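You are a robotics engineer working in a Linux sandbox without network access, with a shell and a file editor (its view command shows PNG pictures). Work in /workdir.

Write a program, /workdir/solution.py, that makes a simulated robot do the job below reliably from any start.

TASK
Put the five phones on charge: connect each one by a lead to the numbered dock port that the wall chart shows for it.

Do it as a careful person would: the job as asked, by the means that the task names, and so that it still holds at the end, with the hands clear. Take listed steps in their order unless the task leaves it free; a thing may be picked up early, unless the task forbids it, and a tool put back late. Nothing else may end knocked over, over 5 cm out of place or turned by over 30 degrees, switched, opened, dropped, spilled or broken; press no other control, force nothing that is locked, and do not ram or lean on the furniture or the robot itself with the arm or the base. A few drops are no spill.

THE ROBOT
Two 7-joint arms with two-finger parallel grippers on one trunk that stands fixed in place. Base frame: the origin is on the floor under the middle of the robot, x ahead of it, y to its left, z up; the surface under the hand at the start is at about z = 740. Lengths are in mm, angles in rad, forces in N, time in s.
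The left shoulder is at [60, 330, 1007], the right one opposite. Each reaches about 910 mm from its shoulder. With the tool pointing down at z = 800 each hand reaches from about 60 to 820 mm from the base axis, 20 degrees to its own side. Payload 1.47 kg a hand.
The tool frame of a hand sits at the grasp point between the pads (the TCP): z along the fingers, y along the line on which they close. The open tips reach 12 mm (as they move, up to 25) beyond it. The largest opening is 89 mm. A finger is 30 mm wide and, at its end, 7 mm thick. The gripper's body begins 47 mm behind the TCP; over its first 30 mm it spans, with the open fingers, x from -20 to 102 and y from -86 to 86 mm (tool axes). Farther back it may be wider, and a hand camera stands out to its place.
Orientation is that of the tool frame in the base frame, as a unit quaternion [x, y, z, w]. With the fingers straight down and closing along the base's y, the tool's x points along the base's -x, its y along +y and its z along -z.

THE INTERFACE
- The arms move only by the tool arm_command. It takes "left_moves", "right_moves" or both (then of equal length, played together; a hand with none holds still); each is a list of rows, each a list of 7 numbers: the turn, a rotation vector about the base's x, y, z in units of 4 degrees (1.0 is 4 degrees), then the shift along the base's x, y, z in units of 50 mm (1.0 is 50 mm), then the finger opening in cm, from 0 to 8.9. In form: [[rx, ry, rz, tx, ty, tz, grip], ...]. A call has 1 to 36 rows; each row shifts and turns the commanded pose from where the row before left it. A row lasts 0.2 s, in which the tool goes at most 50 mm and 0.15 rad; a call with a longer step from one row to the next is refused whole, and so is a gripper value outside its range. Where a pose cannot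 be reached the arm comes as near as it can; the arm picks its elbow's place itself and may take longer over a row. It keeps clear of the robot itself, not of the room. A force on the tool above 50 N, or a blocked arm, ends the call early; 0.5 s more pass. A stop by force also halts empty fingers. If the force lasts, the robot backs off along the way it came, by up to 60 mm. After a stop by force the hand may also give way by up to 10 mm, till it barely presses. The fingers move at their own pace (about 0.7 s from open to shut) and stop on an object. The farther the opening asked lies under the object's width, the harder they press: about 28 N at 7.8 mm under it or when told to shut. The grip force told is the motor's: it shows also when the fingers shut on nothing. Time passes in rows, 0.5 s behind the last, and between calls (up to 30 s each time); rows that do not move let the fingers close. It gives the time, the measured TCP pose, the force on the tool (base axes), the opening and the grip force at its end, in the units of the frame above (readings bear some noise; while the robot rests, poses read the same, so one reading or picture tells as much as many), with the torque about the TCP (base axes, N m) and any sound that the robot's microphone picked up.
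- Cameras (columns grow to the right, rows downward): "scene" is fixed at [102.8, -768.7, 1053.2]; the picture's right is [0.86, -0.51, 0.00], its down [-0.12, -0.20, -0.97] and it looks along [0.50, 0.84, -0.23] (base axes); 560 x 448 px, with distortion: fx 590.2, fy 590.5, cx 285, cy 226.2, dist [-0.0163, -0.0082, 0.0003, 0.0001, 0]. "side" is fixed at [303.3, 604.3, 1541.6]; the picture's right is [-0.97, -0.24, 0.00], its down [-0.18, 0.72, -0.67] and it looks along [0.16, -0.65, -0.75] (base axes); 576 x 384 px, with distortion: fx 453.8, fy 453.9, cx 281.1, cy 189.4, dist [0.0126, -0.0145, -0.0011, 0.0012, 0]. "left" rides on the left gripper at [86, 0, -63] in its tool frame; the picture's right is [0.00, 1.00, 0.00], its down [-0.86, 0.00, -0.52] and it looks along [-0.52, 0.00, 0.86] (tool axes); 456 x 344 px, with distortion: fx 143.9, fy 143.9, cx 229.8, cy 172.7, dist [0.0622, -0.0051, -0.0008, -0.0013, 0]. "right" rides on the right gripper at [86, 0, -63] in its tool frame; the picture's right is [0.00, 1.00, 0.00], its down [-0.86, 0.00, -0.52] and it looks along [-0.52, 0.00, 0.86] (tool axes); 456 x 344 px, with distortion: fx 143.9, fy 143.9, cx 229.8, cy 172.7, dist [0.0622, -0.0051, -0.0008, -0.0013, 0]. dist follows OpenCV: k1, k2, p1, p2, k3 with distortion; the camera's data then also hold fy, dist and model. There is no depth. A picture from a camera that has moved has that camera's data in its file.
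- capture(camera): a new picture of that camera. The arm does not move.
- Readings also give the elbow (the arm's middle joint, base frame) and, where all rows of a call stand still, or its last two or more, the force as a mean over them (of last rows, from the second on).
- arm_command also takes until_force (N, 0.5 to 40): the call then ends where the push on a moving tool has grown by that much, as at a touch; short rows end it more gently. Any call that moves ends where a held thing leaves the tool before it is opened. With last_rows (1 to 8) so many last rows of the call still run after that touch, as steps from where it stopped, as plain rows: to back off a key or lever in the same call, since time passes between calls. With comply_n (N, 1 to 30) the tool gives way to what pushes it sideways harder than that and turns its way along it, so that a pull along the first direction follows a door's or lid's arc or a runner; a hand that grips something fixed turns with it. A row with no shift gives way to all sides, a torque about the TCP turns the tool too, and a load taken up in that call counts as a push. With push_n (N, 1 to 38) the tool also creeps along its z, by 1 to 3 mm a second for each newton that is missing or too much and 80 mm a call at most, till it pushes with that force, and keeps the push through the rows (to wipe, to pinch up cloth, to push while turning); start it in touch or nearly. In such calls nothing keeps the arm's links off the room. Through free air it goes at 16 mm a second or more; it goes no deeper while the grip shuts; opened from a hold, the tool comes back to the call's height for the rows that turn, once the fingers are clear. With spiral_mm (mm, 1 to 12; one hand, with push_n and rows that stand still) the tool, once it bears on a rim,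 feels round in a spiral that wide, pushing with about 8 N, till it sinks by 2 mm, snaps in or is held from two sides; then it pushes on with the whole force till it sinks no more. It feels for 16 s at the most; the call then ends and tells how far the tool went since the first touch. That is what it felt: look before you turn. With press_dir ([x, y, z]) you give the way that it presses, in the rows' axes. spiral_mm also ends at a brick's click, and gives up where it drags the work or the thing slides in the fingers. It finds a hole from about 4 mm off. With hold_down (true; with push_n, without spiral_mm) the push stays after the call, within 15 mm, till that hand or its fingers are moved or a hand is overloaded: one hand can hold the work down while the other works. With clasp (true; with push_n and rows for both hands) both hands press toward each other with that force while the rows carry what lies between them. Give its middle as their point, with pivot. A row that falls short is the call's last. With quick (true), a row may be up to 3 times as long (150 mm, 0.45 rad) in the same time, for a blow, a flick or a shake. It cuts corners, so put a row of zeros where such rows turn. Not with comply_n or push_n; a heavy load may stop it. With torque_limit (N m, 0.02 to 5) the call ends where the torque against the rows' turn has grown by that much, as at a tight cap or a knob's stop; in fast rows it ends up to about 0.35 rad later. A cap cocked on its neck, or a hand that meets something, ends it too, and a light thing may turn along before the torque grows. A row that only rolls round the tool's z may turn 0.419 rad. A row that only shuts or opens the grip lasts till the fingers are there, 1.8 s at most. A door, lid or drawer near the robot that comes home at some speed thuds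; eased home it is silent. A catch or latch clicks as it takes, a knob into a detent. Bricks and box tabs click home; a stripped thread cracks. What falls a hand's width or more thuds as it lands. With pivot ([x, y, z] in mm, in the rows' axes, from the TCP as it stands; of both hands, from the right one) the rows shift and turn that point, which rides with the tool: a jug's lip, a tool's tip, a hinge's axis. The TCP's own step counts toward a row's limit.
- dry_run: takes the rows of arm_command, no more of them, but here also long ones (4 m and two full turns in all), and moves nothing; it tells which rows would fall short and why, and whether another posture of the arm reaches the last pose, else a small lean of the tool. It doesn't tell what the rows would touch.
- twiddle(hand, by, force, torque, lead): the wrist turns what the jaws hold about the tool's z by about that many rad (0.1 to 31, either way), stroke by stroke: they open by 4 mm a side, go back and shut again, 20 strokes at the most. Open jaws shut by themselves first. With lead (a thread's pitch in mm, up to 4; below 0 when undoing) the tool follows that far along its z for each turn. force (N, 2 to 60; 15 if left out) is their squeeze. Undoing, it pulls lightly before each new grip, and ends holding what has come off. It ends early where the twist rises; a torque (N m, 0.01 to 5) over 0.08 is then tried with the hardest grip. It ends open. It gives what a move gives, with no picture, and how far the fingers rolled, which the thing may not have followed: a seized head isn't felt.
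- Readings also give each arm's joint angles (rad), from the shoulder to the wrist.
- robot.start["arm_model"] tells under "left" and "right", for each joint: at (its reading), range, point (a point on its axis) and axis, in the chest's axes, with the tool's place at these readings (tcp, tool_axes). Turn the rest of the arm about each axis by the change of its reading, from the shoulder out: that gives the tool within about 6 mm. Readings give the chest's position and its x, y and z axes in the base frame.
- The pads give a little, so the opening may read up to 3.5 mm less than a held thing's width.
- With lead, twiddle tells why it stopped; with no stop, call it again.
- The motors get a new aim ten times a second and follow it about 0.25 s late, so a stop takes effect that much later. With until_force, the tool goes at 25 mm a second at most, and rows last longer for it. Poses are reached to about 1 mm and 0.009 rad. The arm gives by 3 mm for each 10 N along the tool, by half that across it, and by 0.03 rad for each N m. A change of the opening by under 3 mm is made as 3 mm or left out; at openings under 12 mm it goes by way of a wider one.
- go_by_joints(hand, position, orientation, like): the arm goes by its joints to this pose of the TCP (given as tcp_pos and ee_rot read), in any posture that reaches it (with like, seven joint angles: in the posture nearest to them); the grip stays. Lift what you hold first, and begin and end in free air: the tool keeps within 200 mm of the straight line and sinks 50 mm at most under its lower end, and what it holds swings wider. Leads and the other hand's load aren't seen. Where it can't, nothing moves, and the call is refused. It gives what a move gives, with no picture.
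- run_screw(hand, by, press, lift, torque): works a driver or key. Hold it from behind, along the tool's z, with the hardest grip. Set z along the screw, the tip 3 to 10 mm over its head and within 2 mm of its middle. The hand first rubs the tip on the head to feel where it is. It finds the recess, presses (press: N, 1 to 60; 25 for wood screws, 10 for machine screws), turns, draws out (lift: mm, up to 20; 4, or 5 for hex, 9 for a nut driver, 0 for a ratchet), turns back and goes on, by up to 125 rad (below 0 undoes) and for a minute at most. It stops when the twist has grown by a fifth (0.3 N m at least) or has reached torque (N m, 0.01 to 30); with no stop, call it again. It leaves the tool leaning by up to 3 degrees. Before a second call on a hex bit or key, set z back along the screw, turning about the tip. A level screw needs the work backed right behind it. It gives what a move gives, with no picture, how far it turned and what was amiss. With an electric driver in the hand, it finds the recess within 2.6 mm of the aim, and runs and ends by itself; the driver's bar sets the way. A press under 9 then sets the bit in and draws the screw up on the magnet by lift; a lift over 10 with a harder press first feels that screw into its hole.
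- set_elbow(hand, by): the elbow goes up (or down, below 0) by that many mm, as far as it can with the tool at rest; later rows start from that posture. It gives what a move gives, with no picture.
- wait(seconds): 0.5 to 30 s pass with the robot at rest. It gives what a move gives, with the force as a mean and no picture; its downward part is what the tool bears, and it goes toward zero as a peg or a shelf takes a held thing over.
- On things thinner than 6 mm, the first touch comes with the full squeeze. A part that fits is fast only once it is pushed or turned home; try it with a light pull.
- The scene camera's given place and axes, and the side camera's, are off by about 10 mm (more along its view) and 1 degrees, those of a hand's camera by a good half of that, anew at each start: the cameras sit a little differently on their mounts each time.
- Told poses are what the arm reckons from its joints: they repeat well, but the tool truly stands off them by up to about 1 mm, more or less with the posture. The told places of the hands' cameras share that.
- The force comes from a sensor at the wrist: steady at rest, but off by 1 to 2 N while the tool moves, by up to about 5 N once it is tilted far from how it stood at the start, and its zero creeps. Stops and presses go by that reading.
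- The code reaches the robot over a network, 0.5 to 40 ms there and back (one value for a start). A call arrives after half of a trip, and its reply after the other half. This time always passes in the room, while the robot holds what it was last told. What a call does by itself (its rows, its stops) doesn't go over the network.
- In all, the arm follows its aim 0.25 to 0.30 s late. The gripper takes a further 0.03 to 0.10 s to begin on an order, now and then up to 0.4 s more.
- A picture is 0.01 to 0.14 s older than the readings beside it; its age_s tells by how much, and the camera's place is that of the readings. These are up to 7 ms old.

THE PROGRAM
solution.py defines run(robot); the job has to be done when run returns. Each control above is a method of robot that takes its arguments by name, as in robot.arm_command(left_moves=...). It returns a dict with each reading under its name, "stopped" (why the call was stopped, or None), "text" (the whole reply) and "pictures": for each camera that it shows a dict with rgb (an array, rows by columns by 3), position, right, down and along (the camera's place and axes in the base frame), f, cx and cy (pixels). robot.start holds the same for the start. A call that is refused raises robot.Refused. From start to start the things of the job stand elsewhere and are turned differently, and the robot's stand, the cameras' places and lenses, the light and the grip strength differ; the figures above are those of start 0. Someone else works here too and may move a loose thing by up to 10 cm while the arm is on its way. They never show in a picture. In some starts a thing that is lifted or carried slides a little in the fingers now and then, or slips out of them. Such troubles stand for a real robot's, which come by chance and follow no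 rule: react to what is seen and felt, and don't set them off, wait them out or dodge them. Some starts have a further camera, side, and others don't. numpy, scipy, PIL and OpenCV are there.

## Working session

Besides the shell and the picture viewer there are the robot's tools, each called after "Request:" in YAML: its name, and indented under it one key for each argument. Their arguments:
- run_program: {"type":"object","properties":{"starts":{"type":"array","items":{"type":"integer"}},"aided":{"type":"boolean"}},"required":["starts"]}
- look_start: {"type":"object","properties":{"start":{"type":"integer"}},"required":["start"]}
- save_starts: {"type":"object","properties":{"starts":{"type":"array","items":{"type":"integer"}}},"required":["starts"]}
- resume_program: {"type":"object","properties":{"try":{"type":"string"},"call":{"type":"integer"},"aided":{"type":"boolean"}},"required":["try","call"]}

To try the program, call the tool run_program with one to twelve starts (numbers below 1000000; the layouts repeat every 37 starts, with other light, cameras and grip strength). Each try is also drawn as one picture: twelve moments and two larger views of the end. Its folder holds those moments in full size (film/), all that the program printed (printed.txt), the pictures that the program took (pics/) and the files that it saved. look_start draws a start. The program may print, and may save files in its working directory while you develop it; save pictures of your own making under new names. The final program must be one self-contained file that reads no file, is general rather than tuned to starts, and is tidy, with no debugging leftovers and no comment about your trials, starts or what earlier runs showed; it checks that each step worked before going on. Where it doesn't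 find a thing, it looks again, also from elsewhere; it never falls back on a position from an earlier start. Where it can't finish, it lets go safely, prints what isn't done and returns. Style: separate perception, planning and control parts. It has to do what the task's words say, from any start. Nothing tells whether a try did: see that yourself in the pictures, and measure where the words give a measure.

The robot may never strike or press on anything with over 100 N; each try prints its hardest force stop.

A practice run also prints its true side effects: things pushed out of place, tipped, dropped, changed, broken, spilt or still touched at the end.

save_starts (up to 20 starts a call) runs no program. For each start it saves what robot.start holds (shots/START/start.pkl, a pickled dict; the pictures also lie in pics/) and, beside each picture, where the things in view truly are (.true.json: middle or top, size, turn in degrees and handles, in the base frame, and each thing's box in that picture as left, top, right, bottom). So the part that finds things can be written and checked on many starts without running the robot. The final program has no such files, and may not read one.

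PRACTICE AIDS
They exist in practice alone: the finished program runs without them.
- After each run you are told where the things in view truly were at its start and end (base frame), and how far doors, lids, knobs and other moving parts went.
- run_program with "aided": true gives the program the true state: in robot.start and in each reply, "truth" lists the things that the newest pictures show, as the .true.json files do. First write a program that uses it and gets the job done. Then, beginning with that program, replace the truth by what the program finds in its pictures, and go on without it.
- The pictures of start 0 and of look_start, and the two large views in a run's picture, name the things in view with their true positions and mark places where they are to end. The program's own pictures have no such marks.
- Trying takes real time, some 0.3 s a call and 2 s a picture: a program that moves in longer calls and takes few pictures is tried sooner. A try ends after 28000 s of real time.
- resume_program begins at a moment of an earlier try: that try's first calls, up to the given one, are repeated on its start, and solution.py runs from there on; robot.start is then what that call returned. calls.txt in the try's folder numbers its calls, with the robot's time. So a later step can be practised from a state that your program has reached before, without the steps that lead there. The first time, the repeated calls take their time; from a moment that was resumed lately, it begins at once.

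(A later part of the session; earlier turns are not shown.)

```bash
cd /workdir && cat src/70_job.py
```

```text
# ======================================================================================
# The job
# ======================================================================================

class GiveUp(Exception):
    """The job can't be carried on."""


class Job:
    DOCK_LOOKS = ((420, 60, 190), (340, 0, 230), (500, 160, 210), (460, -60, 170))
    LABEL_LOOKS = ((-110, 70, 135, 0, 30), (-45, 170, 95, 0, 22), (-55, 20, 90, 30, 22),
                   (-55, 110, 90, -30, 22), (-70, 90, 120, 0, 0))
    CHART_LOOKS = ((70, 20, 345, 55), (30, 60, 330, 60), (80, 90, 380, 50))
    SURVEY_ROWS = ((-40, (215, 75, -65, -205)), (-130, (290, 150, 10, -130, -260)), (15, (285, 145, 5, -135, -250)))
    BACK_ROW = (-160, (215, 75, -65, -205))
    AIMS = ((0, 0), (0, 1.4), (1.4, 0.7), (-1.4, 0.7), (0, 2.8), (0, -1.4), (2.8, 0), (-2.8, 0))
    MOST_HOOKS = 4
    MOST_STEPS = 28

    def __init__(self, robot):
        self.arms = Arms(robot)
        self.tasks = []
        self.doubted = []
        self.disturbed = False          # since the table was last looked over
        self.bottle = np.zeros((0, 3))

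    # ---- getting to know the bench

    def find_dock(self):
        arm = self.arms.left
        for x, y, z in self.DOCK_LOOKS:
            self.arms.bring(arm, Pose([x, y, z], hand_axes(0, 35)), opening=24)
            dock, _ = search_dock(arm.look(), level_pose(x + 130, 0, 0, 0), (150, 240), np.arange(-12, 13, 3), 3.0)
            for _ in range(3):
                self.arms.bring(arm, dock @ Pose([-125, 0, 165], hand_axes(0, 35)))
                before, (dock, contrast) = dock, search_dock(arm.look(), dock, (40, 130), np.arange(-4, 5), 2.0)
                print("dock", dock.origin, contrast)
                if contrast > 0.3 and np.linalg.norm(dock.origin - before.origin) < 50:
                    return arm.frame @ dock
        raise GiveUp("the dock wasn't found")

    def calibrate_arm(self, arm):
        """Tie the arm and its camera to the dock. Returns the views of the labels."""
        for spread in (0, 25, -25):
            views = []
            for x, y, z, yaw, tilt in self.LABEL_LOOKS + ((-95, 100, 85, 0, -25),):
                pose = Pose([x - abs(spread) / 2, arm.sign * y + spread, z], hand_axes(arm.sign * yaw, tilt))
                arm.move(pose, rest=1) if views else self.arms.bring(arm, pose, opening=24)
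                views.append(arm.look())
            frame, mount, misfit = calibrate(views[:-1], views[-1], arm.frame)
            print("cal", frame.origin, mount, misfit)
            if misfit < 0.45:
                arm.work_in(frame)
                arm.mount = mount
                return [view.place(frame, mount) for view in views[:-1]]
        raise GiveUp(f"the {arm.side} camera couldn't be tied to the dock")

    def read_assignment(self, label_views):
        """The bays, and for each phone the bay of its port."""
        arm = self.arms.right
        for x, y, z, tilt in self.CHART_LOOKS:
            self.arms.bring(arm, Pose([x, -y, z], hand_axes(0, tilt)))
            bays, columns = read_bays(label_views), read_chart(arm.look())
            port_of = bays and columns and match_chart(bays, columns)
            print("chart", port_of, bays and [(round(b.hue), round(b.socket_width, 1)) for b in bays])
            if port_of:
                return bays, port_of
        raise GiveUp("the chart couldn't be matched to the dock")

    def lay_flat(self, view, low, high, step):
        hidden = [joined_plug_corners(task.kind, task.socket) for task in self.tasks if task.joined]
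        patch = TablePatch(view, low, high, step, hidden)
        self.bottle = np.r_[self.bottle, patch.bottle]
        return patch

    def in_passing(self, things, y_of):
        """Things along the dock, in the order that takes the fewest changes of arm."""
        busy = self.arms.busy
        return sorted(things, key=lambda thing: (y_of(thing) * busy.sign < 0, abs(y_of(thing) - busy.aim.origin[1])))

    def survey(self, x, ys):
        """Look the table over from above a row of places along the dock."""
        patches = []
        for y in self.in_passing(ys, float):
            arm = self.arms.left if y > 0 else self.arms.right
            if self.arms.bring(arm, Pose([x, y, 135], hand_axes(0, -15))):
                patches.append(self.lay_flat(arm.look(), (-280, y - 150), (0, y + 150), 0.8))
        return patches

    def locate(self, patches, lead):
        """The lead's loose plugs by kind, as far as the patches show them."""
        loose = {task.kind: task.plug for task in self.tasks if task.lead is lead and not task.joined}
        others = [task.plug.centre for task in self.tasks if task.lead is not lead and task.plug is not None]
        return locate_ends(patches, lead, loose, self.doubted + others)

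    def update_plugs(self, patches):
        for lead in LEADS:
            found = self.locate(patches, lead)
            for task in self.tasks:
                if task.lead is lead:
                    task.plug = found.get(task.kind)

    def search(self):
        """Find the loose plugs anew, and look from further places while any is missing. Returns the patches."""
        patches, self.disturbed = [], False
        for row in self.SURVEY_ROWS:
            patches += self.survey(*row)
            self.update_plugs(patches)
            if not any(task.lost for task in self.tasks):
                break
        return patches

    def study_tangle(self, patches):
        """Note which leads lie on which. Returns two plugs whose leads are hooked together, or None."""
        plugs = [task.plug for task in self.tasks if task.plug is not None]
        above, linking = read_tangle(patches + self.survey(*self.BACK_ROW), plugs)
        for task in self.tasks:
            task.under = above[task.lead]
        DEV("tangle", above, linking)
        return hooked_pair(self.tasks, linking)

    def prepare(self):
        dock = self.find_dock()
        label_views = []
        for arm in self.arms:
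            arm.work_in(dock)
            label_views += self.calibrate_arm(arm)
            dock = arm.frame
        bays, port_of = self.read_assignment(label_views)
        patches = self.survey(*self.SURVEY_ROWS[0])
        plugs = [plug for lead in LEADS
                 for plug in locate_ends(patches, lead, {WIDE: None, lead.phone_plug: None}).values()]
        self.tasks = plan_tasks(bays, port_of, plugs)
        self.update_plugs(patches)
        self.study_tangle(self.search() if any(task.lost for task in self.tasks) else patches)

    # ---- handling one plug

    def inspect(self, task):
        """Look straight down at the plug and measure it anew. Returns the patch, or None."""
        for _ in range(3):
            expected, other = task.plug, partner(task, self.tasks)
            yaw = float(np.clip(wrap(2 * expected.yaw) / 2, -40, 40))
            over = Pose(expected.centre + 45 * heading(yaw) + 105 * UP, hand_axes(yaw, -12))
            arm = self.arms.best_for(over, mouth_pose(task, FINGER_LENGTH)) or self.arms.best_for(over)
            if arm is None or not self.arms.bring(arm, over, opening=plug_hold(expected).opening):
                return None
            patch = self.lay_flat(arm.look(), expected.centre[:2] - 130, expected.centre[:2] + 130, 0.5)
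            found = self.locate([patch], task.lead)
            if task.kind not in found:
                return None
            task.plug = measure_plug(patch, found[task.kind])
            if other.kind in found and found[other.kind].fit > 0.45:
                other.plug = found[other.kind]
            if np.linalg.norm(task.plug.centre - expected.centre) < 30:
                return patch
        return None

    def grip(self, arm, hold, flip=0.0):
        """Shut the fingers at a hold. Returns how far above the table they came to rest."""
        if not self.arms.bring(arm, hold.entry.hand(flip).at_height(Arms.CLEAR_HEIGHT), opening=hold.opening):
            return np.inf
        rest = touch_down(arm, FINGER_LENGTH, 3.0)
        if rest < 8.0:
            arm.shift(0.7 * UP)
            if hold.run_in:
                arm.move(*(part.hand(flip).at_height(arm.aim.origin[2]) for part in hold.way[1:]), step=4, until_force=6)
            arm.set_opening(0)
        return rest

    def insert(self, arm, task):
        """Carry the held plug to its socket and push it home. Tells whether it went in."""
        mouth = mouth_pose(task, arm.pose.origin[2])
        near = mouth.shifted([-14, 0, 0])
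        if not arm.move(arm.aim.at_height(88), mouth.shifted([-30, 0, 0]).at_height(88), near,
                        step=5, rest=1, until_force=12):
            return False
        DEV("pre", arm, task)
        for dy, dz in self.AIMS:
            if arm.width < task.kind.width - 4:
                return False
            outcome = push_home(arm, mouth.shifted([0, dy, dz]), task.kind)
            if outcome != "rim":
                break
        print("SEATED" if outcome == "home" else "PUSH " + outcome, task, (dy, dz), arm.pose.origin - mouth.origin)
        if outcome != "home":
            arm.move(near, step=5)
        return outcome == "home"

    def connect(self, arm, task, hold, fallback):
        """Take the plug and put it into its socket, or else lay it at a place. Tells whether it went in."""
        rest = self.grip(arm, hold)
        print("GRIP", task, "rest", round(rest, 1), "width", arm.width, "crowding", round(hold.crowding), "run", hold.pose.inner(hold.entry.pose.origin)[:2])
        taken = arm.pose
        if rest < 2.2 and abs(arm.width - task.kind.width) < 1.8:
            task.joined = self.insert(arm, task)
        if task.joined or arm.opening > 0 or arm.width < 2:
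            let_go(arm)
        else:
            lift = carry_height(task, arm.aim.origin[1], fallback, self.tasks)
            task.plug = carried(task.plug, taken, lay_down(arm, plug_hold(fallback).hand(), lift))
        if task.joined:
            task.plug, self.doubted = None, []
        return task.joined

    def relay(self, task, hold, place):
        """Move the plug to another place on the table. Tells whether it was lifted there, and alone."""
        goal = replace(hold, pose=place.pose @ task.plug.pose.inverse() @ hold.pose)
        roll = (40.0 if task.shifts % 2 else -40.0) if task.plug.on_edge and hold.clean else 0.0
        for flip in (0.0, 180.0):
            hands = hold.entry.hand(flip), hold.hand(flip), goal.hand(flip, roll)
            arm = self.arms.best_for(*hands)
            if arm is None or any(hits_bottle(hand, self.bottle) for hand in hands):
                continue
            rest = self.grip(arm, hold, flip)
            print("RELAY", "to", place.centre, "" if hold.on_plug else f"CORD {hold.pose.origin}", "FLIP" * int(flip > 0),
                  "rest", round(rest, 1), "width", arm.width, "crowding", round(hold.crowding), "run", hold.pose.inner(hold.entry.pose.origin)[:2])
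            if arm.opening > 0 or arm.width < 1:
                let_go(arm)
                return False
            lifted = hold.on_plug and abs(arm.width - hold.width) < 1.8
            lift = carry_height(task, arm.aim.origin[1], place, self.tasks) if lifted else 0.0
            for other in crossed(task, place, self.tasks) if lifted else ():
                other.under |= {task.lead} - {other.lead}
            task.plug = carried(task.plug, arm.pose, lay_down(arm, hands[2], lift))
            task.shifts += lifted
            return lifted
        return False

    def take_step(self, task, place):
        """Connect the plug, or lay it at a place. Tells whether all went as planned."""
        expected = task.plug
        patch = self.inspect(task)
        DEV("inspect", self.arms.left, task, patch)
        if patch is None:
            self.doubted.append(expected.centre)
            return False
        plug, hold = task.plug, choose_hold(patch, task, self.tasks)
        if hold is None:
            return False
        x, y, _ = (place or waiting_place(task, self.tasks)).centre
        if not hold.clean:
            x = np.clip(plug.centre[0] - 15, DRAWN_BACK_X, WAITING_X)
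            y = np.clip(y, plug.centre[1] - 40, plug.centre[1] + 40)
        goal = free_place(patch, task, laid_at(plug, y, x), self.tasks, dragged=not hold.clean)
        if place is not None and not plug.on_edge and np.linalg.norm(goal.centre - plug.centre) < 8:
            task.shifts += 1
            return True
        if place is None and ready_to_connect(task, hold) and not hits_bottle(hold.entry.hand(), self.bottle):
            arm = self.arms.best_for(hold.entry.hand(), hold.hand(), mouth_pose(task, FINGER_LENGTH))
            if arm is not None:
                return self.connect(arm, task, hold, goal)
        return self.relay(task, hold, goal)

    def attempt(self, task, place):
        """Take a step, and look the table over if it didn't go as planned. Tells whether it did."""
        DEV("state", self)
        print("TASK", task, place and place.centre)
        done, self.disturbed = self.take_step(task, place), True
        if not done:
            task.setbacks += 1
            self.search()
        return done

    def spread_out(self):
        """Lay each plug in its own lane. Returns the patches that show them there."""
        patches = []
        while True:
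            task, place = next_to_spread(self.tasks)
            if task is not None:
                self.attempt(task, place)
                patches = []
            elif not patches:
                patches = self.search()
            else:
                break
        for task in self.tasks:
            task.shifts = task.setbacks = 0
        return patches

    def unhook(self, first, second):
        """Lift the first plug over the second, and the second over the first."""
        lanes = first.lane, second.lane
        for task, share, x in ((second, 0.46, -87), (first, 0.96, -57), (second, 1.48, -87)):
            first.under.discard(second.lead)
            second.under.discard(first.lead)
            task.lane = lanes[0] + share * (lanes[1] - lanes[0])
            if not any(task.plug is not None and self.attempt(task, laid_at(task.plug, task.lane, x)) for _ in range(2)):
                break
        first.lane, second.lane = lanes
        first.shifts = second.shifts = 0

    def sort_leads(self):
        """Lay the leads side by side, each before its phone and free of the others."""
        for _ in range(self.MOST_HOOKS):
            pair = self.study_tangle(self.spread_out())
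            if pair is None:
                return
            self.unhook(*pair)
        self.spread_out()

    # ---- checking the work

    def look_at_joint(self, task):
        """How far the plug is seen to stand out of its socket, or None if it doesn't show there."""
        for x, aside in ((55, 0), (40, 30), (40, -30)):
            over = Pose([x, task.socket[1] + aside, 110], hand_axes(0, -12))
            arm = self.arms.best_for(over)
            if arm is not None and self.arms.bring(arm, over):
                out = measure_joint(arm.look(), task.lead, task.kind, task.seated_place)
                if out is not None:
                    return out
        return None

    def press_in(self, task, out):
        """Feel for a plug that stands out of its socket and push it in. Tells whether it was there."""
        hand = mouth_pose(task, FINGER_LENGTH + 1.5).shifted([task.kind.travel - out, 0, 0])
        arm = self.arms.best_for(hand)
        if arm is None or not self.arms.bring(arm, hand.at_height(105), opening=task.kind.width + 2 * FINGER_GAP):
            return False
        if arm.move(hand, step=4, until_force=4):
            arm.set_opening(0)
        there = abs(arm.width - task.kind.width) < 1.8
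        print("PRESS", task, out, arm.width)
        if there:
            arm.shift([out + 14, 0, 0], step=0.8, until_force=26, pressing=True)
            ease(arm, hand.axes)
        let_go(arm)
        return there

    def check_joints(self):
        """Tells whether every plug that went in is still home. Those that have left are sought anew."""
        for arm in self.arms:
            arm.heard_pop = False
        sound = True
        for task in self.in_passing([task for task in self.tasks if task.joined], lambda task: task.socket[1]):
            out = self.look_at_joint(task)
            if out is None or out > 0.75 * task.kind.travel:
                sound = False
                task.joined = self.press_in(task, out or 0.0) or out is not None
        if any(task.lost for task in self.tasks):
            self.search()
        return sound

    def connect_all(self):
        rounds = 0
        for _ in range(self.MOST_STEPS):
            if any(arm.heard_pop for arm in self.arms):
                self.check_joints()
            task, place = next_step(self.tasks)
            if task is not None and task.kind is WIDE and self.disturbed:
                self.search()
                task, place = next_step(self.tasks)
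            if task is not None:
                self.attempt(task, place)
            elif rounds == 3 or self.check_joints() and all(task.joined for task in self.tasks):
                return
            else:
                rounds += 1


def DEV(*a):
    pass


def run(robot):
    job = Job(robot)
    try:
        job.prepare()
        job.sort_leads()
        job.connect_all()
    except GiveUp as reason:
        print(f"Stopped: {reason}.")
    for arm in job.arms:
        job.arms.park(arm)
    for task in job.tasks:
        if not task.joined:
            print(f"Not done: {task}.")
```

```bash
cd /workdir && cat src/60_control.py && sed -n '/^def next_step/,$p' src_pre_hook/50_plan.py && sed -n '/^def has_to_wait/,/^def blockers/p' src_pre_hook/50_plan.py
```

```text
# ======================================================================================
# Control
# ======================================================================================

class Arm:
    """One arm, with its camera. Poses and forces are given in `frame`.

    Rows are relative to the commanded pose, so that pose is tracked as `aim`.
    """

    MAX_ROWS = 36
    MAX_TURN = 0.12

    def __init__(self, robot, side):
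        self.robot, self.side = robot, side
        self.sign = 1 if side == "left" else -1
        self.kinematics = Kinematics(robot.start, side)
        self.reply = robot.start
        self.frame, self.mount = level_pose(0, 0, TABLE_HEIGHT, 0), np.zeros(6)
        self.aim = self.pose
        self.opening = min(self.width, 89.0)
        self.parked = False
        self.heard_pop = False

    def work_in(self, frame):
        self.aim, self.frame = frame.inverse() @ self.frame @ self.aim, frame

    def _call(self, control, **arguments):
        self.reply = control(**arguments)
        self.heard_pop |= self.heard("pop")

    def _read(self, name):
        return self.reply[f"{self.side}_{name}"]

    @property
    def pose_in_base(self):
        return Pose(self._read("tcp_pos"), Rotation.from_quat(self._read("ee_rot")).as_matrix())

    @property
    def pose(self):
        return self.frame.inverse() @ self.pose_in_base

    @property
    def width(self):
        return float(self._read("width"))

    @property
    def force(self):
        return self.reply.get(f"{self.side}_mean force", self._read("contact_force")) @ self.frame.axes

    def heard(self, sound):
        return sound in str(self.reply.get("heard", ""))

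    def room(self, poses):
        """How far the joints stay from their limits along the poses (rad); below 0 if out of reach."""
        found = [self.kinematics.posture(self.frame @ pose) for pose in poses]
        if None in found or any(np.abs(one[0] - two[0]).max() > 2.8 for one, two in zip(found, found[1:])):
            return -1.0
        return min(room for _, room in found)

    def _rows(self, poses, step):
        rows, last = [], self.aim
        for pose in poses:
            shift = self.frame.axes @ (pose.origin - last.origin)
            spin = self.frame.axes @ Rotation.from_matrix(pose.axes @ last.axes.T).as_rotvec()
            count = int(max(1, np.ceil(np.linalg.norm(shift) / step),
                            np.ceil(np.linalg.norm(spin) / self.MAX_TURN)))
            row = np.r_[np.degrees(spin) / 4 / count, shift / 50 / count, self.opening / 10]
            rows += [row.tolist()] * count
            last = pose
        return rows

    def move(self, *poses, step=35.0, opening=None, rest=0, pressing=False, mend=True, **options):
        """Go straight through the poses; tells whether the last one was reached without a stop."""
        if opening is not None:
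            self.opening = float(np.clip(opening, 0, 89))
        rows = self._rows(poses, step) + [[0.0] * 6 + [self.opening / 10]] * rest
        for first in range(0, len(rows), self.MAX_ROWS):
            self._call(self.robot.arm_command, **{f"{self.side}_moves": rows[first:first + self.MAX_ROWS]}, **options)
            if self.reply["stopped"] or "out of reach" in self.reply["text"]:
                self.aim = self.pose
                return False
        if poses:
            self.aim = poses[-1]
        if not pressing:
            goal, error = self.aim, self.pose.origin - self.aim.origin
            if np.linalg.norm(error) > 4.0:
                self.aim = self.pose
                return mend and self.move(goal, step=step, rest=rest, mend=False, **options)
            self.aim = goal.shifted(0.25 * error)
        return True

    def shift(self, by, **options):
        return self.move(self.aim.shifted(by), **options)

    def rise_to(self, height, **options):
        return self.aim.origin[2] >= height - 2 or self.move(self.aim.at_height(height), **options)

    def set_opening(self, opening, **options):
        self.move(opening=opening, rest=2, **options)

    def travel(self, pose):
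        """Go through free air by the joints, into an easy posture; tells whether it got there."""
        goal = self.frame @ pose
        found = self.kinematics.posture(goal)
        if found is None:
            return False
        try:
            self._call(self.robot.go_by_joints, hand=self.side, position=goal.origin.tolist(),
                       orientation=Rotation.from_matrix(goal.axes).as_quat().tolist(), like=found[0].tolist())
        except self.robot.Refused:
            return self.move(pose)
        arrived = not self.reply["stopped"] and np.linalg.norm(self.pose.origin - pose.origin) < 4.0
        self.aim = pose if arrived else self.pose
        return arrived

    def look(self):
        picture = self.robot.capture(camera=self.side)["pictures"][self.side]
        return View(picture, self.pose_in_base, self.width, self.frame, self.mount)


class Arms:
    """Both arms. One works over the table at a time, while the other waits at its side."""

    CLEAR_HEIGHT = 100.0        # of the TCP: the fingers pass over the dock and its cords
    TRAVEL_HEIGHT = 200.0

    def __init__(self, robot):
        self.left, self.right = Arm(robot, "left"), Arm(robot, "right")

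    def __iter__(self):
        return iter((self.left, self.right))

    @property
    def busy(self):
        return self.right if self.left.parked else self.left

    def best_for(self, *poses):
        """The arm that goes through the poses most easily, or None."""
        rooms = {arm: arm.room(poses) for arm in self}
        middle = np.mean([pose.origin[1] for pose in poses])
        arm = max(rooms, key=lambda arm: min(rooms[arm], 0.3) + arm.sign * middle / 2000)
        return arm if rooms[arm] > 0.03 else None

    def park(self, arm):
        if not arm.parked:
            arm.rise_to(self.TRAVEL_HEIGHT)
            rest = Pose([330, 500 * arm.sign, TABLE_HEIGHT + 280], hand_axes(30 * arm.sign))
            arm.parked = arm.travel(arm.frame.inverse() @ rest)

    def bring(self, arm, pose, opening=None):
        """Take an empty hand to a pose over the table; tells whether it got there."""
        self.park(self.right if arm is self.left else self.left)
        if not arm.parked:
            arm.rise_to(self.CLEAR_HEIGHT)
            if arm.move(pose, opening=opening, rest=1):
                return True
            arm.rise_to(self.TRAVEL_HEIGHT)
        arm.parked = False
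        return (arm.travel(pose.at_height(max(pose.origin[2], self.TRAVEL_HEIGHT)))
                and arm.move(pose, opening=opening, rest=1))


def touch_down(arm, height, force):
    """Lower the hand till it touches something; returns the height of the finger ends there."""
    arm.move(arm.aim.at_height(height + 6), step=5, until_force=force + 2)
    if not arm.reply["stopped"]:
        arm.move(arm.aim.at_height(height - 4), step=1.2, until_force=force)
    return arm.pose.origin[2] - FINGER_LENGTH


def ease(arm, axes):
    """Let go of the push and the side loads, so that the hand merely holds what it grips."""
    arm.move(Pose(arm.pose.origin, axes), step=4, rest=2, pressing=True)


def push_home(arm, mouth, kind, depth=-3.0):
    """Push the held plug in, from `depth` on. At `mouth` its tip just meets the socket.

    The hand gives way to side loads. Returns "home", or else "rim" or "jammed" with the hand drawn back.
    """
    start = mouth.shifted([depth, 0, 0])
    arm.move(start, step=5, rest=2)
    zero, felt, touch = arm.force, np.zeros(3), np.inf
    for stroke in (4,) + (3,) * 13:
        arm.shift([stroke, 0.35 * felt[1], 0.22 * felt[2]], step=1.5, rest=2, pressing=True)
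        felt, depth = arm.force - zero, arm.pose.origin[0] - mouth.origin[0]
        if arm.heard("snap"):
            ease(arm, mouth.axes)
            return "home"
        touch = min(touch, depth) if -felt[0] > 2.5 else touch
        at_rim = depth - touch < 1.6 and depth < kind.travel - 2
        if -felt[0] > (19 if at_rim else 38) or depth > kind.travel + 5 or arm.width < kind.width - 4:
            break
    ease(arm, mouth.axes)
    arm.move(Pose([start.origin[0], *arm.aim.origin[1:]], start.axes), step=2, until_force=12)
    return "rim" if at_rim else "jammed"


def let_go(arm):
    """Open the fingers just enough and draw them back, without lifting a cord that clings to them."""
    arm.set_opening(max(arm.width + 2 * FINGER_GAP, 13.0) if arm.opening == 0 else arm.opening)
    back = -arm.aim.axes[:, 2]
    for wider in (0, 6, 6, 12, 24):
        clear = arm.aim.shifted(back * (Arms.CLEAR_HEIGHT + 5 - arm.aim.origin[2]) / back[2] - [3, 0, 0])
        if arm.move(clear, step=5, until_force=5, opening=arm.opening + wider):
            return
        if wider:
            arm.shift(np.clip(3 * arm.force * [1, 1, 0], -10, 10), step=4, until_force=5)


def lay_down(arm, hand, lift):
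    """Bring what the hand holds low over the table to a new pose, and let go. Returns where that was."""
    above = max(arm.aim.origin[2], FINGER_LENGTH + lift)
    arm.move(arm.aim.at_height(above), hand.at_height(above), step=6, until_force=7)
    touch_down(arm, FINGER_LENGTH, 2.5)
    reached = arm.pose
    let_go(arm)
    return reached
def next_step(tasks):
    """The next task, and the place to lay its plug at (None if it is to go into its socket).

    The wide plugs go in from right to left, each straight from its lane: one that is laid down
    beyond its own cord won't lie flat. The phones that a lead runs past get their plugs before.
    """
    def trouble(task):
        return max(end.setbacks for end in (task, partner(task, tasks)) if not end.joined) // (PATIENCE + 1)

    def rank(task):
        return trouble(task), task.kind is not WIDE, has_to_wait(task, tasks), task.lane

    def step_towards(due):
        low, high = span(due, tasks)
        for task in loose:
            if due.kind is WIDE and task.kind is not WIDE and low <= task.lane <= high and trouble(task) <= trouble(due):
                return step_towards(task)
        for task in sorted(blockers(due, tasks), key=rank):
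            if task.kind is due.kind and rank(task)[:3] <= rank(due)[:3] and not blockers(task, tasks):
                return step_towards(task)
            if max(task.shifts, task.setbacks) <= PATIENCE:
                return task, waiting_place(task, tasks, due)
        return due, None

    loose = sorted((task for task in tasks if task.plug is not None), key=rank)
    return step_towards(loose[0]) if loose else (None, None)
def has_to_wait(task, tasks):
    """Whether this is a wide plug whose lead would stretch across loose plugs, or wind round a loose lead."""
    low, high = span(task, tasks)
    passed = [other for other in loose_others(task, tasks)
              if other.kind is WIDE and (other.lane - task.lane) * (task.socket[1] - other.lane) > 0]
    return task.kind is WIDE and (any(other.lead in task.under for other in passed)
                                  or high - low > LONG_SPAN and bool(others_between(task, low, high, tasks)))


def blockers(task, tasks):
```

```bash
cd /workdir && cat src/45_plugs.py && cat src/30_view.py
```

```text
# ======================================================================================
# Perception: plugs and cords on the table
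# ======================================================================================

@dataclass
class Plug:
    """A loose plug. `fit` tells how well the picture bears it out, up to 1; `cord` holds points behind it."""
    lead: Lead
    kind: PlugKind
    centre: np.ndarray
    yaw: float
    on_edge: bool = False
    fit: float = 0.0
    support: float = 0.0
    cord: np.ndarray = None

    @property
    def width(self):
        return self.kind.height if self.on_edge else self.kind.width

    @property
    def height(self):
        return self.kind.width if self.on_edge else self.kind.height

    @property
    def pose(self):
        return level_pose(*self.centre[:2], 0, self.yaw)

    @property
    def line(self):
        """Points along the plug and on along its cord."""
        return np.r_[self.pose.outer([[self.kind.front, 0, 0]]), self.cord]

    def y_at(self, x):
        """Where the plug, or its cord on its way back from the dock, passes this x."""
        xs, ys, _ = self.line.T
        return np.interp(-x, np.maximum.accumulate(-xs), ys)


def colour_gap(rgb, colour, shades):
    """How far each pixel is from the nearest shade of a colour."""
    colour = np.float32(colour)
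    shade = np.clip(rgb @ colour / (colour @ colour), *shades)
    return np.linalg.norm(rgb - shade[..., None] * colour, axis=-1)


def blend_likeness(colour, full):
    """From -1 to 1: how much each pixel looks like a colour blended into the table's, which is 1."""
    full = np.array(full) - 1
    share = (colour - 1) @ full / (full @ full)
    off = np.linalg.norm(colour - 1 - share[..., None] * full, axis=-1) / np.linalg.norm(full)
    return np.clip(5 * (share - 1.2 * off) - 0.6, -1, 1)


def disc(radius):
    return cv2.getStructuringElement(cv2.MORPH_ELLIPSE, (2 * round(radius) + 1,) * 2)


def without_specks(mask, least):
    parts, _ = ndimage.label(mask, np.ones((3, 3)))
    return mask & (np.bincount(parts.ravel())[parts] >= least)


def box_corners(low, high):
    return np.stack(np.meshgrid(*zip(low, high)), axis=-1).reshape(-1, 3)


class TableMap:
    """Images of a part of the table: rows run along x, columns along y."""

    def __init__(self, low, high, step, level):
        self.low, self.high, self.step, self.level = np.array(low, float), np.array(high, float), step, level
        self.grid = plane_grid([*low, level], [0, 1, 0], [1, 0, 0], (self.high - self.low)[::-1], step)

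    def cell(self, points):
        return np.float32((points[..., 1::-1] - self.low[::-1]) / self.step)

    def sample(self, image, points, outside=0.0):
        cells = self.cell(points)
        return cv2.remap(np.asarray(image, np.float32), cells[..., 0], cells[..., 1], cv2.INTER_LINEAR,
                         borderValue=outside)


class TablePatch(TableMap):
    """One view laid flat on the table.

    `colour` is relative to the bare table's. `evidence` holds, for each lead and for metal, a map
    that is near 1 on it, near -1 on bare table, and near 0 where something else is in the way.
    `traces` holds the same for the cords, which are so thin that their colour runs into the table's.
    """

    def __init__(self, view, low, high, step, hidden=(), level=4.5):
        super().__init__(low, high, step, level)
        self.eye = view.camera.origin
        rgb = view.sample(self.grid)
        seen = view.shows(self.grid) & (self.grid[..., 0] < -2)
        for corners in hidden:
            cover = np.zeros(seen.shape, np.uint8)
            cv2.fillConvexPoly(cover, cv2.convexHull(np.int32(self.cell(self.cast(corners)))), 1)
            seen &= cover == 0
        self.colour = rgb / self._table_colour(rgb, seen)

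        table = colour_gap(self.colour, (1, 1, 1), TABLE_SHADES)
        gaps = {lead: colour_gap(self.colour, lead.colour, lead.shades) for lead in LEADS}
        nearest = np.min(list(gaps.values()), axis=0)
        strange = (table > 0.08) | (nearest < table)
        bulky = cv2.morphologyEx(np.uint8(strange & seen), cv2.MORPH_OPEN, disc(16 / step))
        self.known = seen & (cv2.dilate(bulky, disc(4 / step)) == 0)
        bluish = seen & (self.colour[..., 0] < 0.65 * self.colour[..., 1]) & (self.colour[..., 2] > 0.5)
        self.bottle = self.grid[cv2.erode(np.uint8(bluish), disc(2 / step)) > 0][::10]
        self.taken = without_specks(self.known & (nearest < table), 40 / step ** 2)
        gaps["metal"] = colour_gap(self.colour, METAL_COLOUR, METAL_SHADES)
        self.evidence, self.traces = {}, {}
        for name, gap in gaps.items():
            own = np.clip(1.5 * (table - gap) / (table + gap + 0.01), -1, 1)
            other = (nearest < 0.5 * table) & (gap > nearest + 0.05)
            self.evidence[name] = np.float32(np.where(self.known, np.where(other, -0.4, own), -0.1))
            if name in LEADS:
                blurred = np.where(self.known & ~other, blend_likeness(self.colour, name.colour), -1)
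                self.traces[name] = cv2.GaussianBlur(np.float32(np.maximum(self.evidence[name], blurred)), (0, 0), 0.7 / step)

    def _table_colour(self, rgb, seen):
        """The colour that the bare table has in each place."""
        near = (seen & (np.linalg.norm(self.grid[..., :2] - self.eye[:2], axis=-1) < 150)
                & (np.abs(self.grid[..., 1] - PHONE_Y.mean()) < (BAYS + 1) * PITCH / 2) & (self.grid[..., 0] > -250))
        typical = np.median(rgb[near if near.any() else np.ones_like(seen)], axis=0)
        bare = np.float32(seen & (colour_gap(rgb / typical, (1, 1, 1), (0.7, 1.25)) < 0.045))
        bare = cv2.erode(bare, disc(1.5 / self.step))
        size = (round(30 / self.step),) * 2
        weight = cv2.blur(cv2.blur(bare, size), size)[..., None]
        return (cv2.blur(cv2.blur(rgb * bare[..., None], size), size) + 0.01 * typical) / (weight + 0.01)

    def cast(self, points):
        """Where the camera sees points of the room against this patch."""
        ray = np.asarray(points, float) - self.eye
        return self.eye + ray * ((self.level - self.eye[2]) / ray[..., 2:])

    def slant(self, pose):
        """How obliquely the camera sees a place, along and across its heading."""
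        return pose.inner(self.eye)[:2] / (self.eye[2] - self.level)

    def clutter(self, plug):
        """What else lies on the table, or above it, besides this plug and the traced part of its cord."""
        own = np.zeros(self.taken.shape, np.uint8)
        cv2.polylines(own, [np.int32(self.cell(plug.cord).round())], False, 1, round(7.5 / self.step))
        for _, start, end, half in plug_boxes(plug.kind, plug.on_edge, self.slant(plug.pose)):
            corners = plug.pose.outer(box_corners([start - 2.5, -half - 2.5, 0], [end + 2.5, half + 2.5, 0]))
            cv2.fillConvexPoly(own, cv2.convexHull(np.int32(self.cell(corners).round())), 1)
        found = self.taken & (own == 0)
        for lead in set(LEADS) - {plug.lead}:
            alien = np.uint8((self.evidence[lead] > 0.6) & (self.evidence[plug.lead] < 0))
            parts, count = ndimage.label(cv2.morphologyEx(alien, cv2.MORPH_OPEN, disc(0.8 / self.step)))
            found |= (parts > 0) & (np.bincount(parts[own == 0], minlength=count + 1)[parts] > 40 / self.step ** 2)
        return found


class Mosaic(TableMap):
    """Patches joined into one map, with each place taken from the patch that sees it most steeply."""

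    def __init__(self, patches):
        super().__init__(np.min([patch.low for patch in patches], axis=0),
                         np.max([patch.high for patch in patches], axis=0), patches[0].step, 0.0)
        best = np.argmin([np.linalg.norm(self.grid - patch.eye, axis=-1) - 1000 * patch.sample(patch.known, self.grid)
                          for patch in patches], axis=0)
        self.colour = np.choose(best[..., None], [patch.sample(patch.colour, self.grid) for patch in patches])
        self.traces = {lead: np.choose(best, [patch.sample(patch.traces[lead], self.grid) for patch in patches])
                       for lead in LEADS}


def plug_boxes(kind, on_edge, slant):
    """The plug's outline as boxes (is metal, from, to, half width), seen at a slant (along, across)."""
    width, height = (kind.height, kind.width) if on_edge else (kind.width, kind.height)
    tip_width, tip_height = (kind.tip_height, kind.tip_width) if on_edge else (kind.tip_width, kind.tip_height)
    along, across = np.abs(slant) / 2
    rear, front = kind.rear - along * height, kind.front + along * height
    relief = min(kind.rear - RELIEF_LENGTH, rear - 1)
    return [(False, rear, front, width / 2 + across * height),
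            (False, relief, rear, RELIEF_WIDTH / 2),
            (False, relief - 9, relief, CORD_WIDTH / 2),
            (True, front, max(kind.tip + along * tip_height, front + 1), tip_width / 2 + across * tip_height)]


def fit_plug(patch, lead, shapes, centre, yaws, reach, step):
    """For each shape (kind, on edge), the place within reach of `centre` that the patch best bears out."""
    count, margin = round(reach / step), round(36 / step)
    side = (2 * (count + margin) + 1) * step
    best = {}
    for yaw in yaws:
        frame = level_pose(*centre[:2], 0, yaw)
        grid = frame.outer(plane_grid([(step - side) / 2] * 2 + [0], [0, 1, 0], [1, 0, 0], (side, side), step))
        sums = [cv2.integral(patch.sample(patch.evidence[name], grid, -0.1)) for name in (lead, "metal")]
        for kind, on_edge in shapes:
            support, area = 0.0, 0.0
            for metal, start, end, half in plug_boxes(kind, on_edge, patch.slant(frame)):
                first, last = (margin + round(place / step + 0.5) for place in (start, end))
                right, left = margin - round(half / step - 0.5), margin + round(half / step - 0.5) + 1
                corners = [sums[metal][row:row + 2 * count + 1, column:column + 2 * count + 1]
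                           for row in (first, last) for column in (right, left)]
                weight = step ** 2 * (0.6 if metal else 1.0)
                support = support + weight * (corners[0] - corners[1] - corners[2] + corners[3])
                area += weight * (last - first) * (left - right)
            row, column = np.unravel_index(support.argmax(), support.shape)
            found = float(support[row, column])
            if (kind, on_edge) not in best or found > best[kind, on_edge].support:
                place = frame.outer([(row - count) * step, (column - count) * step, 0])
                best[kind, on_edge] = Plug(lead, kind, place, float(wrap(yaw)), on_edge, found / area, found)
    return list(best.values())


def plug_spots(patch, lead):
    """Places where the lead's colour is thicker than a cord, the best first."""
    size = round(8 / patch.step) | 1
    thick = cv2.blur(cv2.blur(patch.evidence[lead], (size, size)), (size, size))
    spots = []
    while len(spots) < 5 and thick.max() > 0.1:
        spots.append(patch.grid[np.unravel_index(thick.argmax(), thick.shape)])
        thick[np.linalg.norm(patch.grid - spots[-1], axis=-1) < 18] = -1
    return spots


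def find_plugs(patch, lead, shapes):
    """The best fit of each shape, at each place that may hold a plug of this lead."""
    found = []
    for spot in plug_spots(patch, lead):
        rough = max(fit_plug(patch, lead, shapes, spot, np.arange(0, 360, 10), 10, 1.0), key=lambda plug: plug.support)
        found += fit_plug(patch, lead, shapes, rough.centre, rough.yaw + np.arange(-10, 11, 2), 5, 0.5)
    return found


def joined_plug_corners(kind, socket):
    """The corners of the room that a plug takes up in its socket."""
    back = kind.travel - kind.tip + kind.rear - RELIEF_LENGTH
    half = np.array([0, kind.width / 2 + 3, kind.height / 2 + 2])
    return box_corners(socket - half + [back, 0, 0], socket + half)


def locate_ends(patches, lead, expected, doubted=()):
    """The likeliest places of a lead's loose plugs, by kind. A plug that doesn't show is left out.

    `expected` maps each kind to the plug as last known, or to None. Places in `doubted` count less.
    """
    options = {kind: [(0.0, None, None)] for kind in expected}
    for patch in patches if expected else ():
        for plug in find_plugs(patch, lead, [(kind, False) for kind in expected]):
            before = expected[plug.kind]
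            moved = 0.0 if before is None else np.linalg.norm(plug.centre - before.centre)
            doubts = sum(np.linalg.norm(plug.centre - place) < 12 for place in doubted)
            value = plug.support * np.interp(moved, [10, 60], [1, 0.7]) * 0.5 ** doubts
            if plug.fit > 0.22 and doubts < 3 and -TABLE_DEPTH < plug.centre[0] < -16:
                options[plug.kind].append((value / (1 + (patch.slant(plug.pose) ** 2).sum()), plug, patch))

    def worth(choice):
        plugs = [plug for _, plug, _ in choice if plug is not None]
        apart = np.linalg.norm(plugs[0].centre - plugs[1].centre) if len(plugs) == 2 else 50.0
        return sum(value for value, _, _ in choice) * np.interp(apart, [9, 10, 250, CORD_LENGTH], [0, 1, 1, 0.7])

    return {plug.kind: with_cord(patch, plug)
            for _, plug, patch in max(product(*options.values()), key=worth) if plug is not None}


def measure_joint(view, lead, kind, seated_place):
    """How far a plug stands out of its socket, or None if it isn't there."""
    patch = TablePatch(view, seated_place[:2] - [110, 90], seated_place[:2] + [30, 90], 0.5, level=seated_place[2])
    plug, = fit_plug(patch, lead, [(kind, False)], seated_place - [6, 0, 0], np.arange(-6, 7, 2), 10, 0.25)
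    out, aside = seated_place[:2] - plug.centre[:2]
    print("JOINT", lead.name, kind.name, round(out, 1), round(aside, 1), round(plug.fit, 2))
    return float(out) if plug.fit > 0.2 and abs(aside) < 4 and out < kind.travel + 2 else None


def measure_plug(patch, rough):
    """A plug that is roughly known, measured in a close view; it may turn out to lie on its edge."""
    kind = rough.kind
    shapes = [(kind, False)] + [(kind, True)] * (kind.width != kind.height)
    fits = fit_plug(patch, rough.lead, shapes, rough.centre, rough.yaw + np.arange(-5, 5.1, 1), 4, 0.25)
    return with_cord(patch, max(fits, key=lambda fit: fit.support))


def with_cord(table, plug, length=150.0, step=4.0):
    """The plug with points along its cord, from the relief on as far as it is seen on a map of the table."""
    likeness = table.traces[plug.lead]
    paths = plug.pose.outer([[[plug.kind.rear - RELIEF_LENGTH, 0, 0]]])
    yaws, scores = np.array([plug.yaw + 180.0]), np.zeros(1)
    bends = np.arange(-18.0, 18.1, 4.5)
    for _ in range(round(length / step)):
        yaws = (yaws[:, None] + bends).ravel()
        paths = np.repeat(paths, len(bends), axis=0)
        ends = paths[:, -1:] + step * np.c_[np.cos(np.radians(yaws)), np.sin(np.radians(yaws)), 0 * yaws][:, None]
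        scores = (scores[:, None] - (bends / 22) ** 2).ravel() + table.sample(likeness, ends)[:, 0]
        order = np.argsort(-scores)
        _, distinct = np.unique(np.c_[ends[:, 0, :2], yaws / 6][order].round(), axis=0, return_index=True)
        best = order[np.sort(distinct)[:150]]
        paths, yaws, scores = np.concatenate([paths, ends], axis=1)[best], yaws[best], scores[best]
    seen = np.cumsum(table.sample(likeness, paths[:1])[0] - 0.05)
    return replace(plug, cord=paths[0, :int(seen.argmax()) + 1])


def evenly(line, step):
    """Points at even steps along a line through these points."""
    lengths = np.r_[0, np.cumsum(np.linalg.norm(np.diff(line, axis=0), axis=1))]
    return np.transpose([np.interp(np.arange(0, lengths[-1], step), lengths, column) for column in line.T])


def whole_lead(mosaic, ends):
    """Points along a lead, half a millimetre apart, from one of its plugs to the other."""
    halves = [evenly(with_cord(mosaic, plug, 0.62 * CORD_LENGTH).line, 1.0) for plug in ends]
    gap = np.linalg.norm(halves[0][:, None] - halves[1], axis=-1)
    length = gap + np.add.outer(*(np.arange(len(half)) for half in halves))
    out, back = np.unravel_index((gap + 0.3 * np.abs(length - LEAD_LENGTH)).argmin(), gap.shape)
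    return evenly(np.r_[halves[0][:out + 1], halves[1][back::-1]], 0.5)


@dataclass
class Crossing:
    """A place where two leads cross."""
    over: float         # from 1 if the first is on top, to -1 if the second is
    turn: float         # 1 if the second crosses the first towards its left, else -1
    depth: float        # how far it is from the nearest plug


def find_crossings(mosaic, first, second):
    """Where two traced leads cross. The upper one keeps its colour there."""
    def sides(line, points):
        along, offset = np.diff(line, axis=0)[:, None], points - line[:-1, None]
        return np.sign(along[..., 0] * offset[..., 1] - along[..., 1] * offset[..., 0])

    def least_kept(colour, other_colour, index):
        own, foreign = np.median(colour, axis=0), np.median(other_colour, axis=0)
        return ((colour[max(index - 12, 0):index + 13] - foreign) @ (own - foreign)).min() / np.sum((own - foreign) ** 2)

    colours = [mosaic.sample(mosaic.colour, line[None])[0] for line in (first, second)]
    turns = np.diff(sides(first, second), axis=1) / 2
    return [Crossing(np.clip((least_kept(*colours, i) - least_kept(*colours[::-1], j)) / 0.4, -1, 1), turns[i, j],
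                     min(i, j, len(first) - i, len(second) - j) / 2)
            for i, j in np.argwhere(turns * np.diff(sides(second, first), axis=1).T)]


def read_tangle(patches, plugs):
    """How the leads lie across each other: the leads on top of each, and the linking number of each pair.

    Which one counts as on top is mostly told by the crossings near the plugs.
    """
    mosaic = Mosaic(patches)
    ends = {lead: sorted((plug for plug in plugs if plug.lead is lead), key=lambda plug: -plug.centre[1]) for lead in LEADS}
    lines = {lead: whole_lead(mosaic, pair) for lead, pair in ends.items() if len(pair) == 2}
    above, linking = {lead: set() for lead in LEADS}, {}
    for first, second in combinations(lines, 2):
        crossings = find_crossings(mosaic, lines[first], lines[second])
        over = sum(crossing.over * 0.5 ** (crossing.depth / 50) for crossing in crossings)
        if abs(over) > 0.04:
            above[second if over > 0 else first].add(first if over > 0 else second)
        linking[first, second] = linking[second, first] = sum(c.over * c.turn for c in crossings) / 2
    return above, linking

# ======================================================================================
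# Perception: cameras
# ======================================================================================

CAMERA_IN_HAND = np.array([86.3, 0.0, -62.9])


def plane_grid(origin, across, down, size, step):
    """Points of a plane, rows by columns by 3, starting at its origin."""
    columns, rows = (np.arange(round(length / step)) * step for length in size)
    return (np.asarray(origin, float) + columns[None, :, None] * np.asarray(across, float)
            + rows[:, None, None] * np.asarray(down, float))


class View:
    """A picture of a hand's camera, with the means to look up points of the room in it."""

    def __init__(self, picture, hand_in_base, opening, frame, mount):
        self.rgb = picture["rgb"].astype(np.float32)
        self.grey = self.rgb.mean(axis=2)
        self.focal = np.array([picture["f"], picture.get("fy", picture["f"])])
        self.centre = np.array([picture["cx"], picture["cy"]])
        self.distortion = np.array(picture.get("dist", np.zeros(5)), float)
        self.hand_in_base, self.opening = hand_in_base, opening
        told = np.array([picture["right"], picture["down"], picture["along"]]).T
        self.told_axes = hand_in_base.axes.T @ Rotation.from_matrix(told).as_matrix()
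        self.place(frame, mount)

    def place(self, frame, mount):
        """Work in this frame, with this error of the mount (shift and turn in the hand's axes)."""
        tweak = Rotation.from_rotvec(np.radians(mount[3:])).as_matrix()
        self.hand = frame.inverse() @ self.hand_in_base
        self.camera = self.hand @ Pose(CAMERA_IN_HAND + mount[:3], tweak @ self.told_axes)
        return self

    def project(self, points):
        ray = self.camera.inner(points)
        depth = np.maximum(ray[..., 2], 1e-3)
        x, y = ray[..., 0] / depth, ray[..., 1] / depth
        k1, k2, p1, p2, k3 = self.distortion
        r2 = np.minimum(x * x + y * y, 6.0)
        gain = 1 + r2 * (k1 + r2 * (k2 + r2 * k3))
        bent = np.stack([x * gain + 2 * p1 * x * y + p2 * (r2 + 2 * x * x),
                         y * gain + 2 * p2 * x * y + p1 * (r2 + 2 * y * y)], axis=-1)
        return bent * self.focal + self.centre

    def sample(self, points, image=None):
        """The picture (or an image of its size) at a grid of points."""
        pixels = self.project(points).clip(-10, 5000).astype(np.float32)
        return cv2.remap(self.rgb if image is None else image, pixels[..., 0], pixels[..., 1],
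                         cv2.INTER_LINEAR, borderMode=cv2.BORDER_REPLICATE)

    def shows(self, points):
        """Which points lie in the picture and aren't hidden by the gripper."""
        pixels = self.project(points)
        inside = ((pixels > 2) & (pixels < np.array(self.grey.shape[::-1]) - 3)).all(axis=-1)
        eye = self.hand.inner(self.camera.origin)
        ray = self.hand.inner(points) - eye
        reach = (FINGER_WIDTH / 2 - eye[0]) / np.minimum(ray[..., 0], -1e-6)
        y, z = eye[1] + reach * ray[..., 1], eye[2] + reach * ray[..., 2]
        outline = np.interp(FINGER_LENGTH - z + 2, *FINGER_PROFILE, right=400) + 4
        return inside & ~((z < FINGER_LENGTH + 2) & (np.abs(y) < self.opening / 2 + outline))


def find_edges(view, points, normals, along, reach):
    """Where the picture turns from dark to light near each point, on the way along its normal."""
    pixels = view.project(points)
    tangent = view.project(points + 0.5 * along) - pixels
    across = tangent[:, ::-1] * [-1, 1] / np.linalg.norm(tangent, axis=1)[:, None]
    across *= np.sign(((view.project(points + 0.5 * normals) - pixels) * across).sum(axis=1))[:, None]
    steps = np.arange(-reach - 2, reach + 2.01, 0.25)
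    line = pixels[:, None] + steps[None, :, None] * across[:, None]
    profile = ndimage.map_coordinates(view.grey, [line[..., 1], line[..., 0]], order=3, mode="nearest")
    slope = 4 * ndimage.gaussian_filter1d(profile, 2.0, axis=1, order=1)
    best = slope[:, 8:-8].argmax(axis=1) + 8
    before, peak, after = (slope[np.arange(len(best)), best + k] for k in (-1, 0, 1))
    offset = steps[best] + 0.125 * (before - after) / np.minimum(before - 2 * peak + after, -1e-6)
    good = (peak > 0.08 * np.median(view.grey)) & (best > 8) & (best < len(steps) - 9)
    return pixels + offset[:, None] * across, across, good
```

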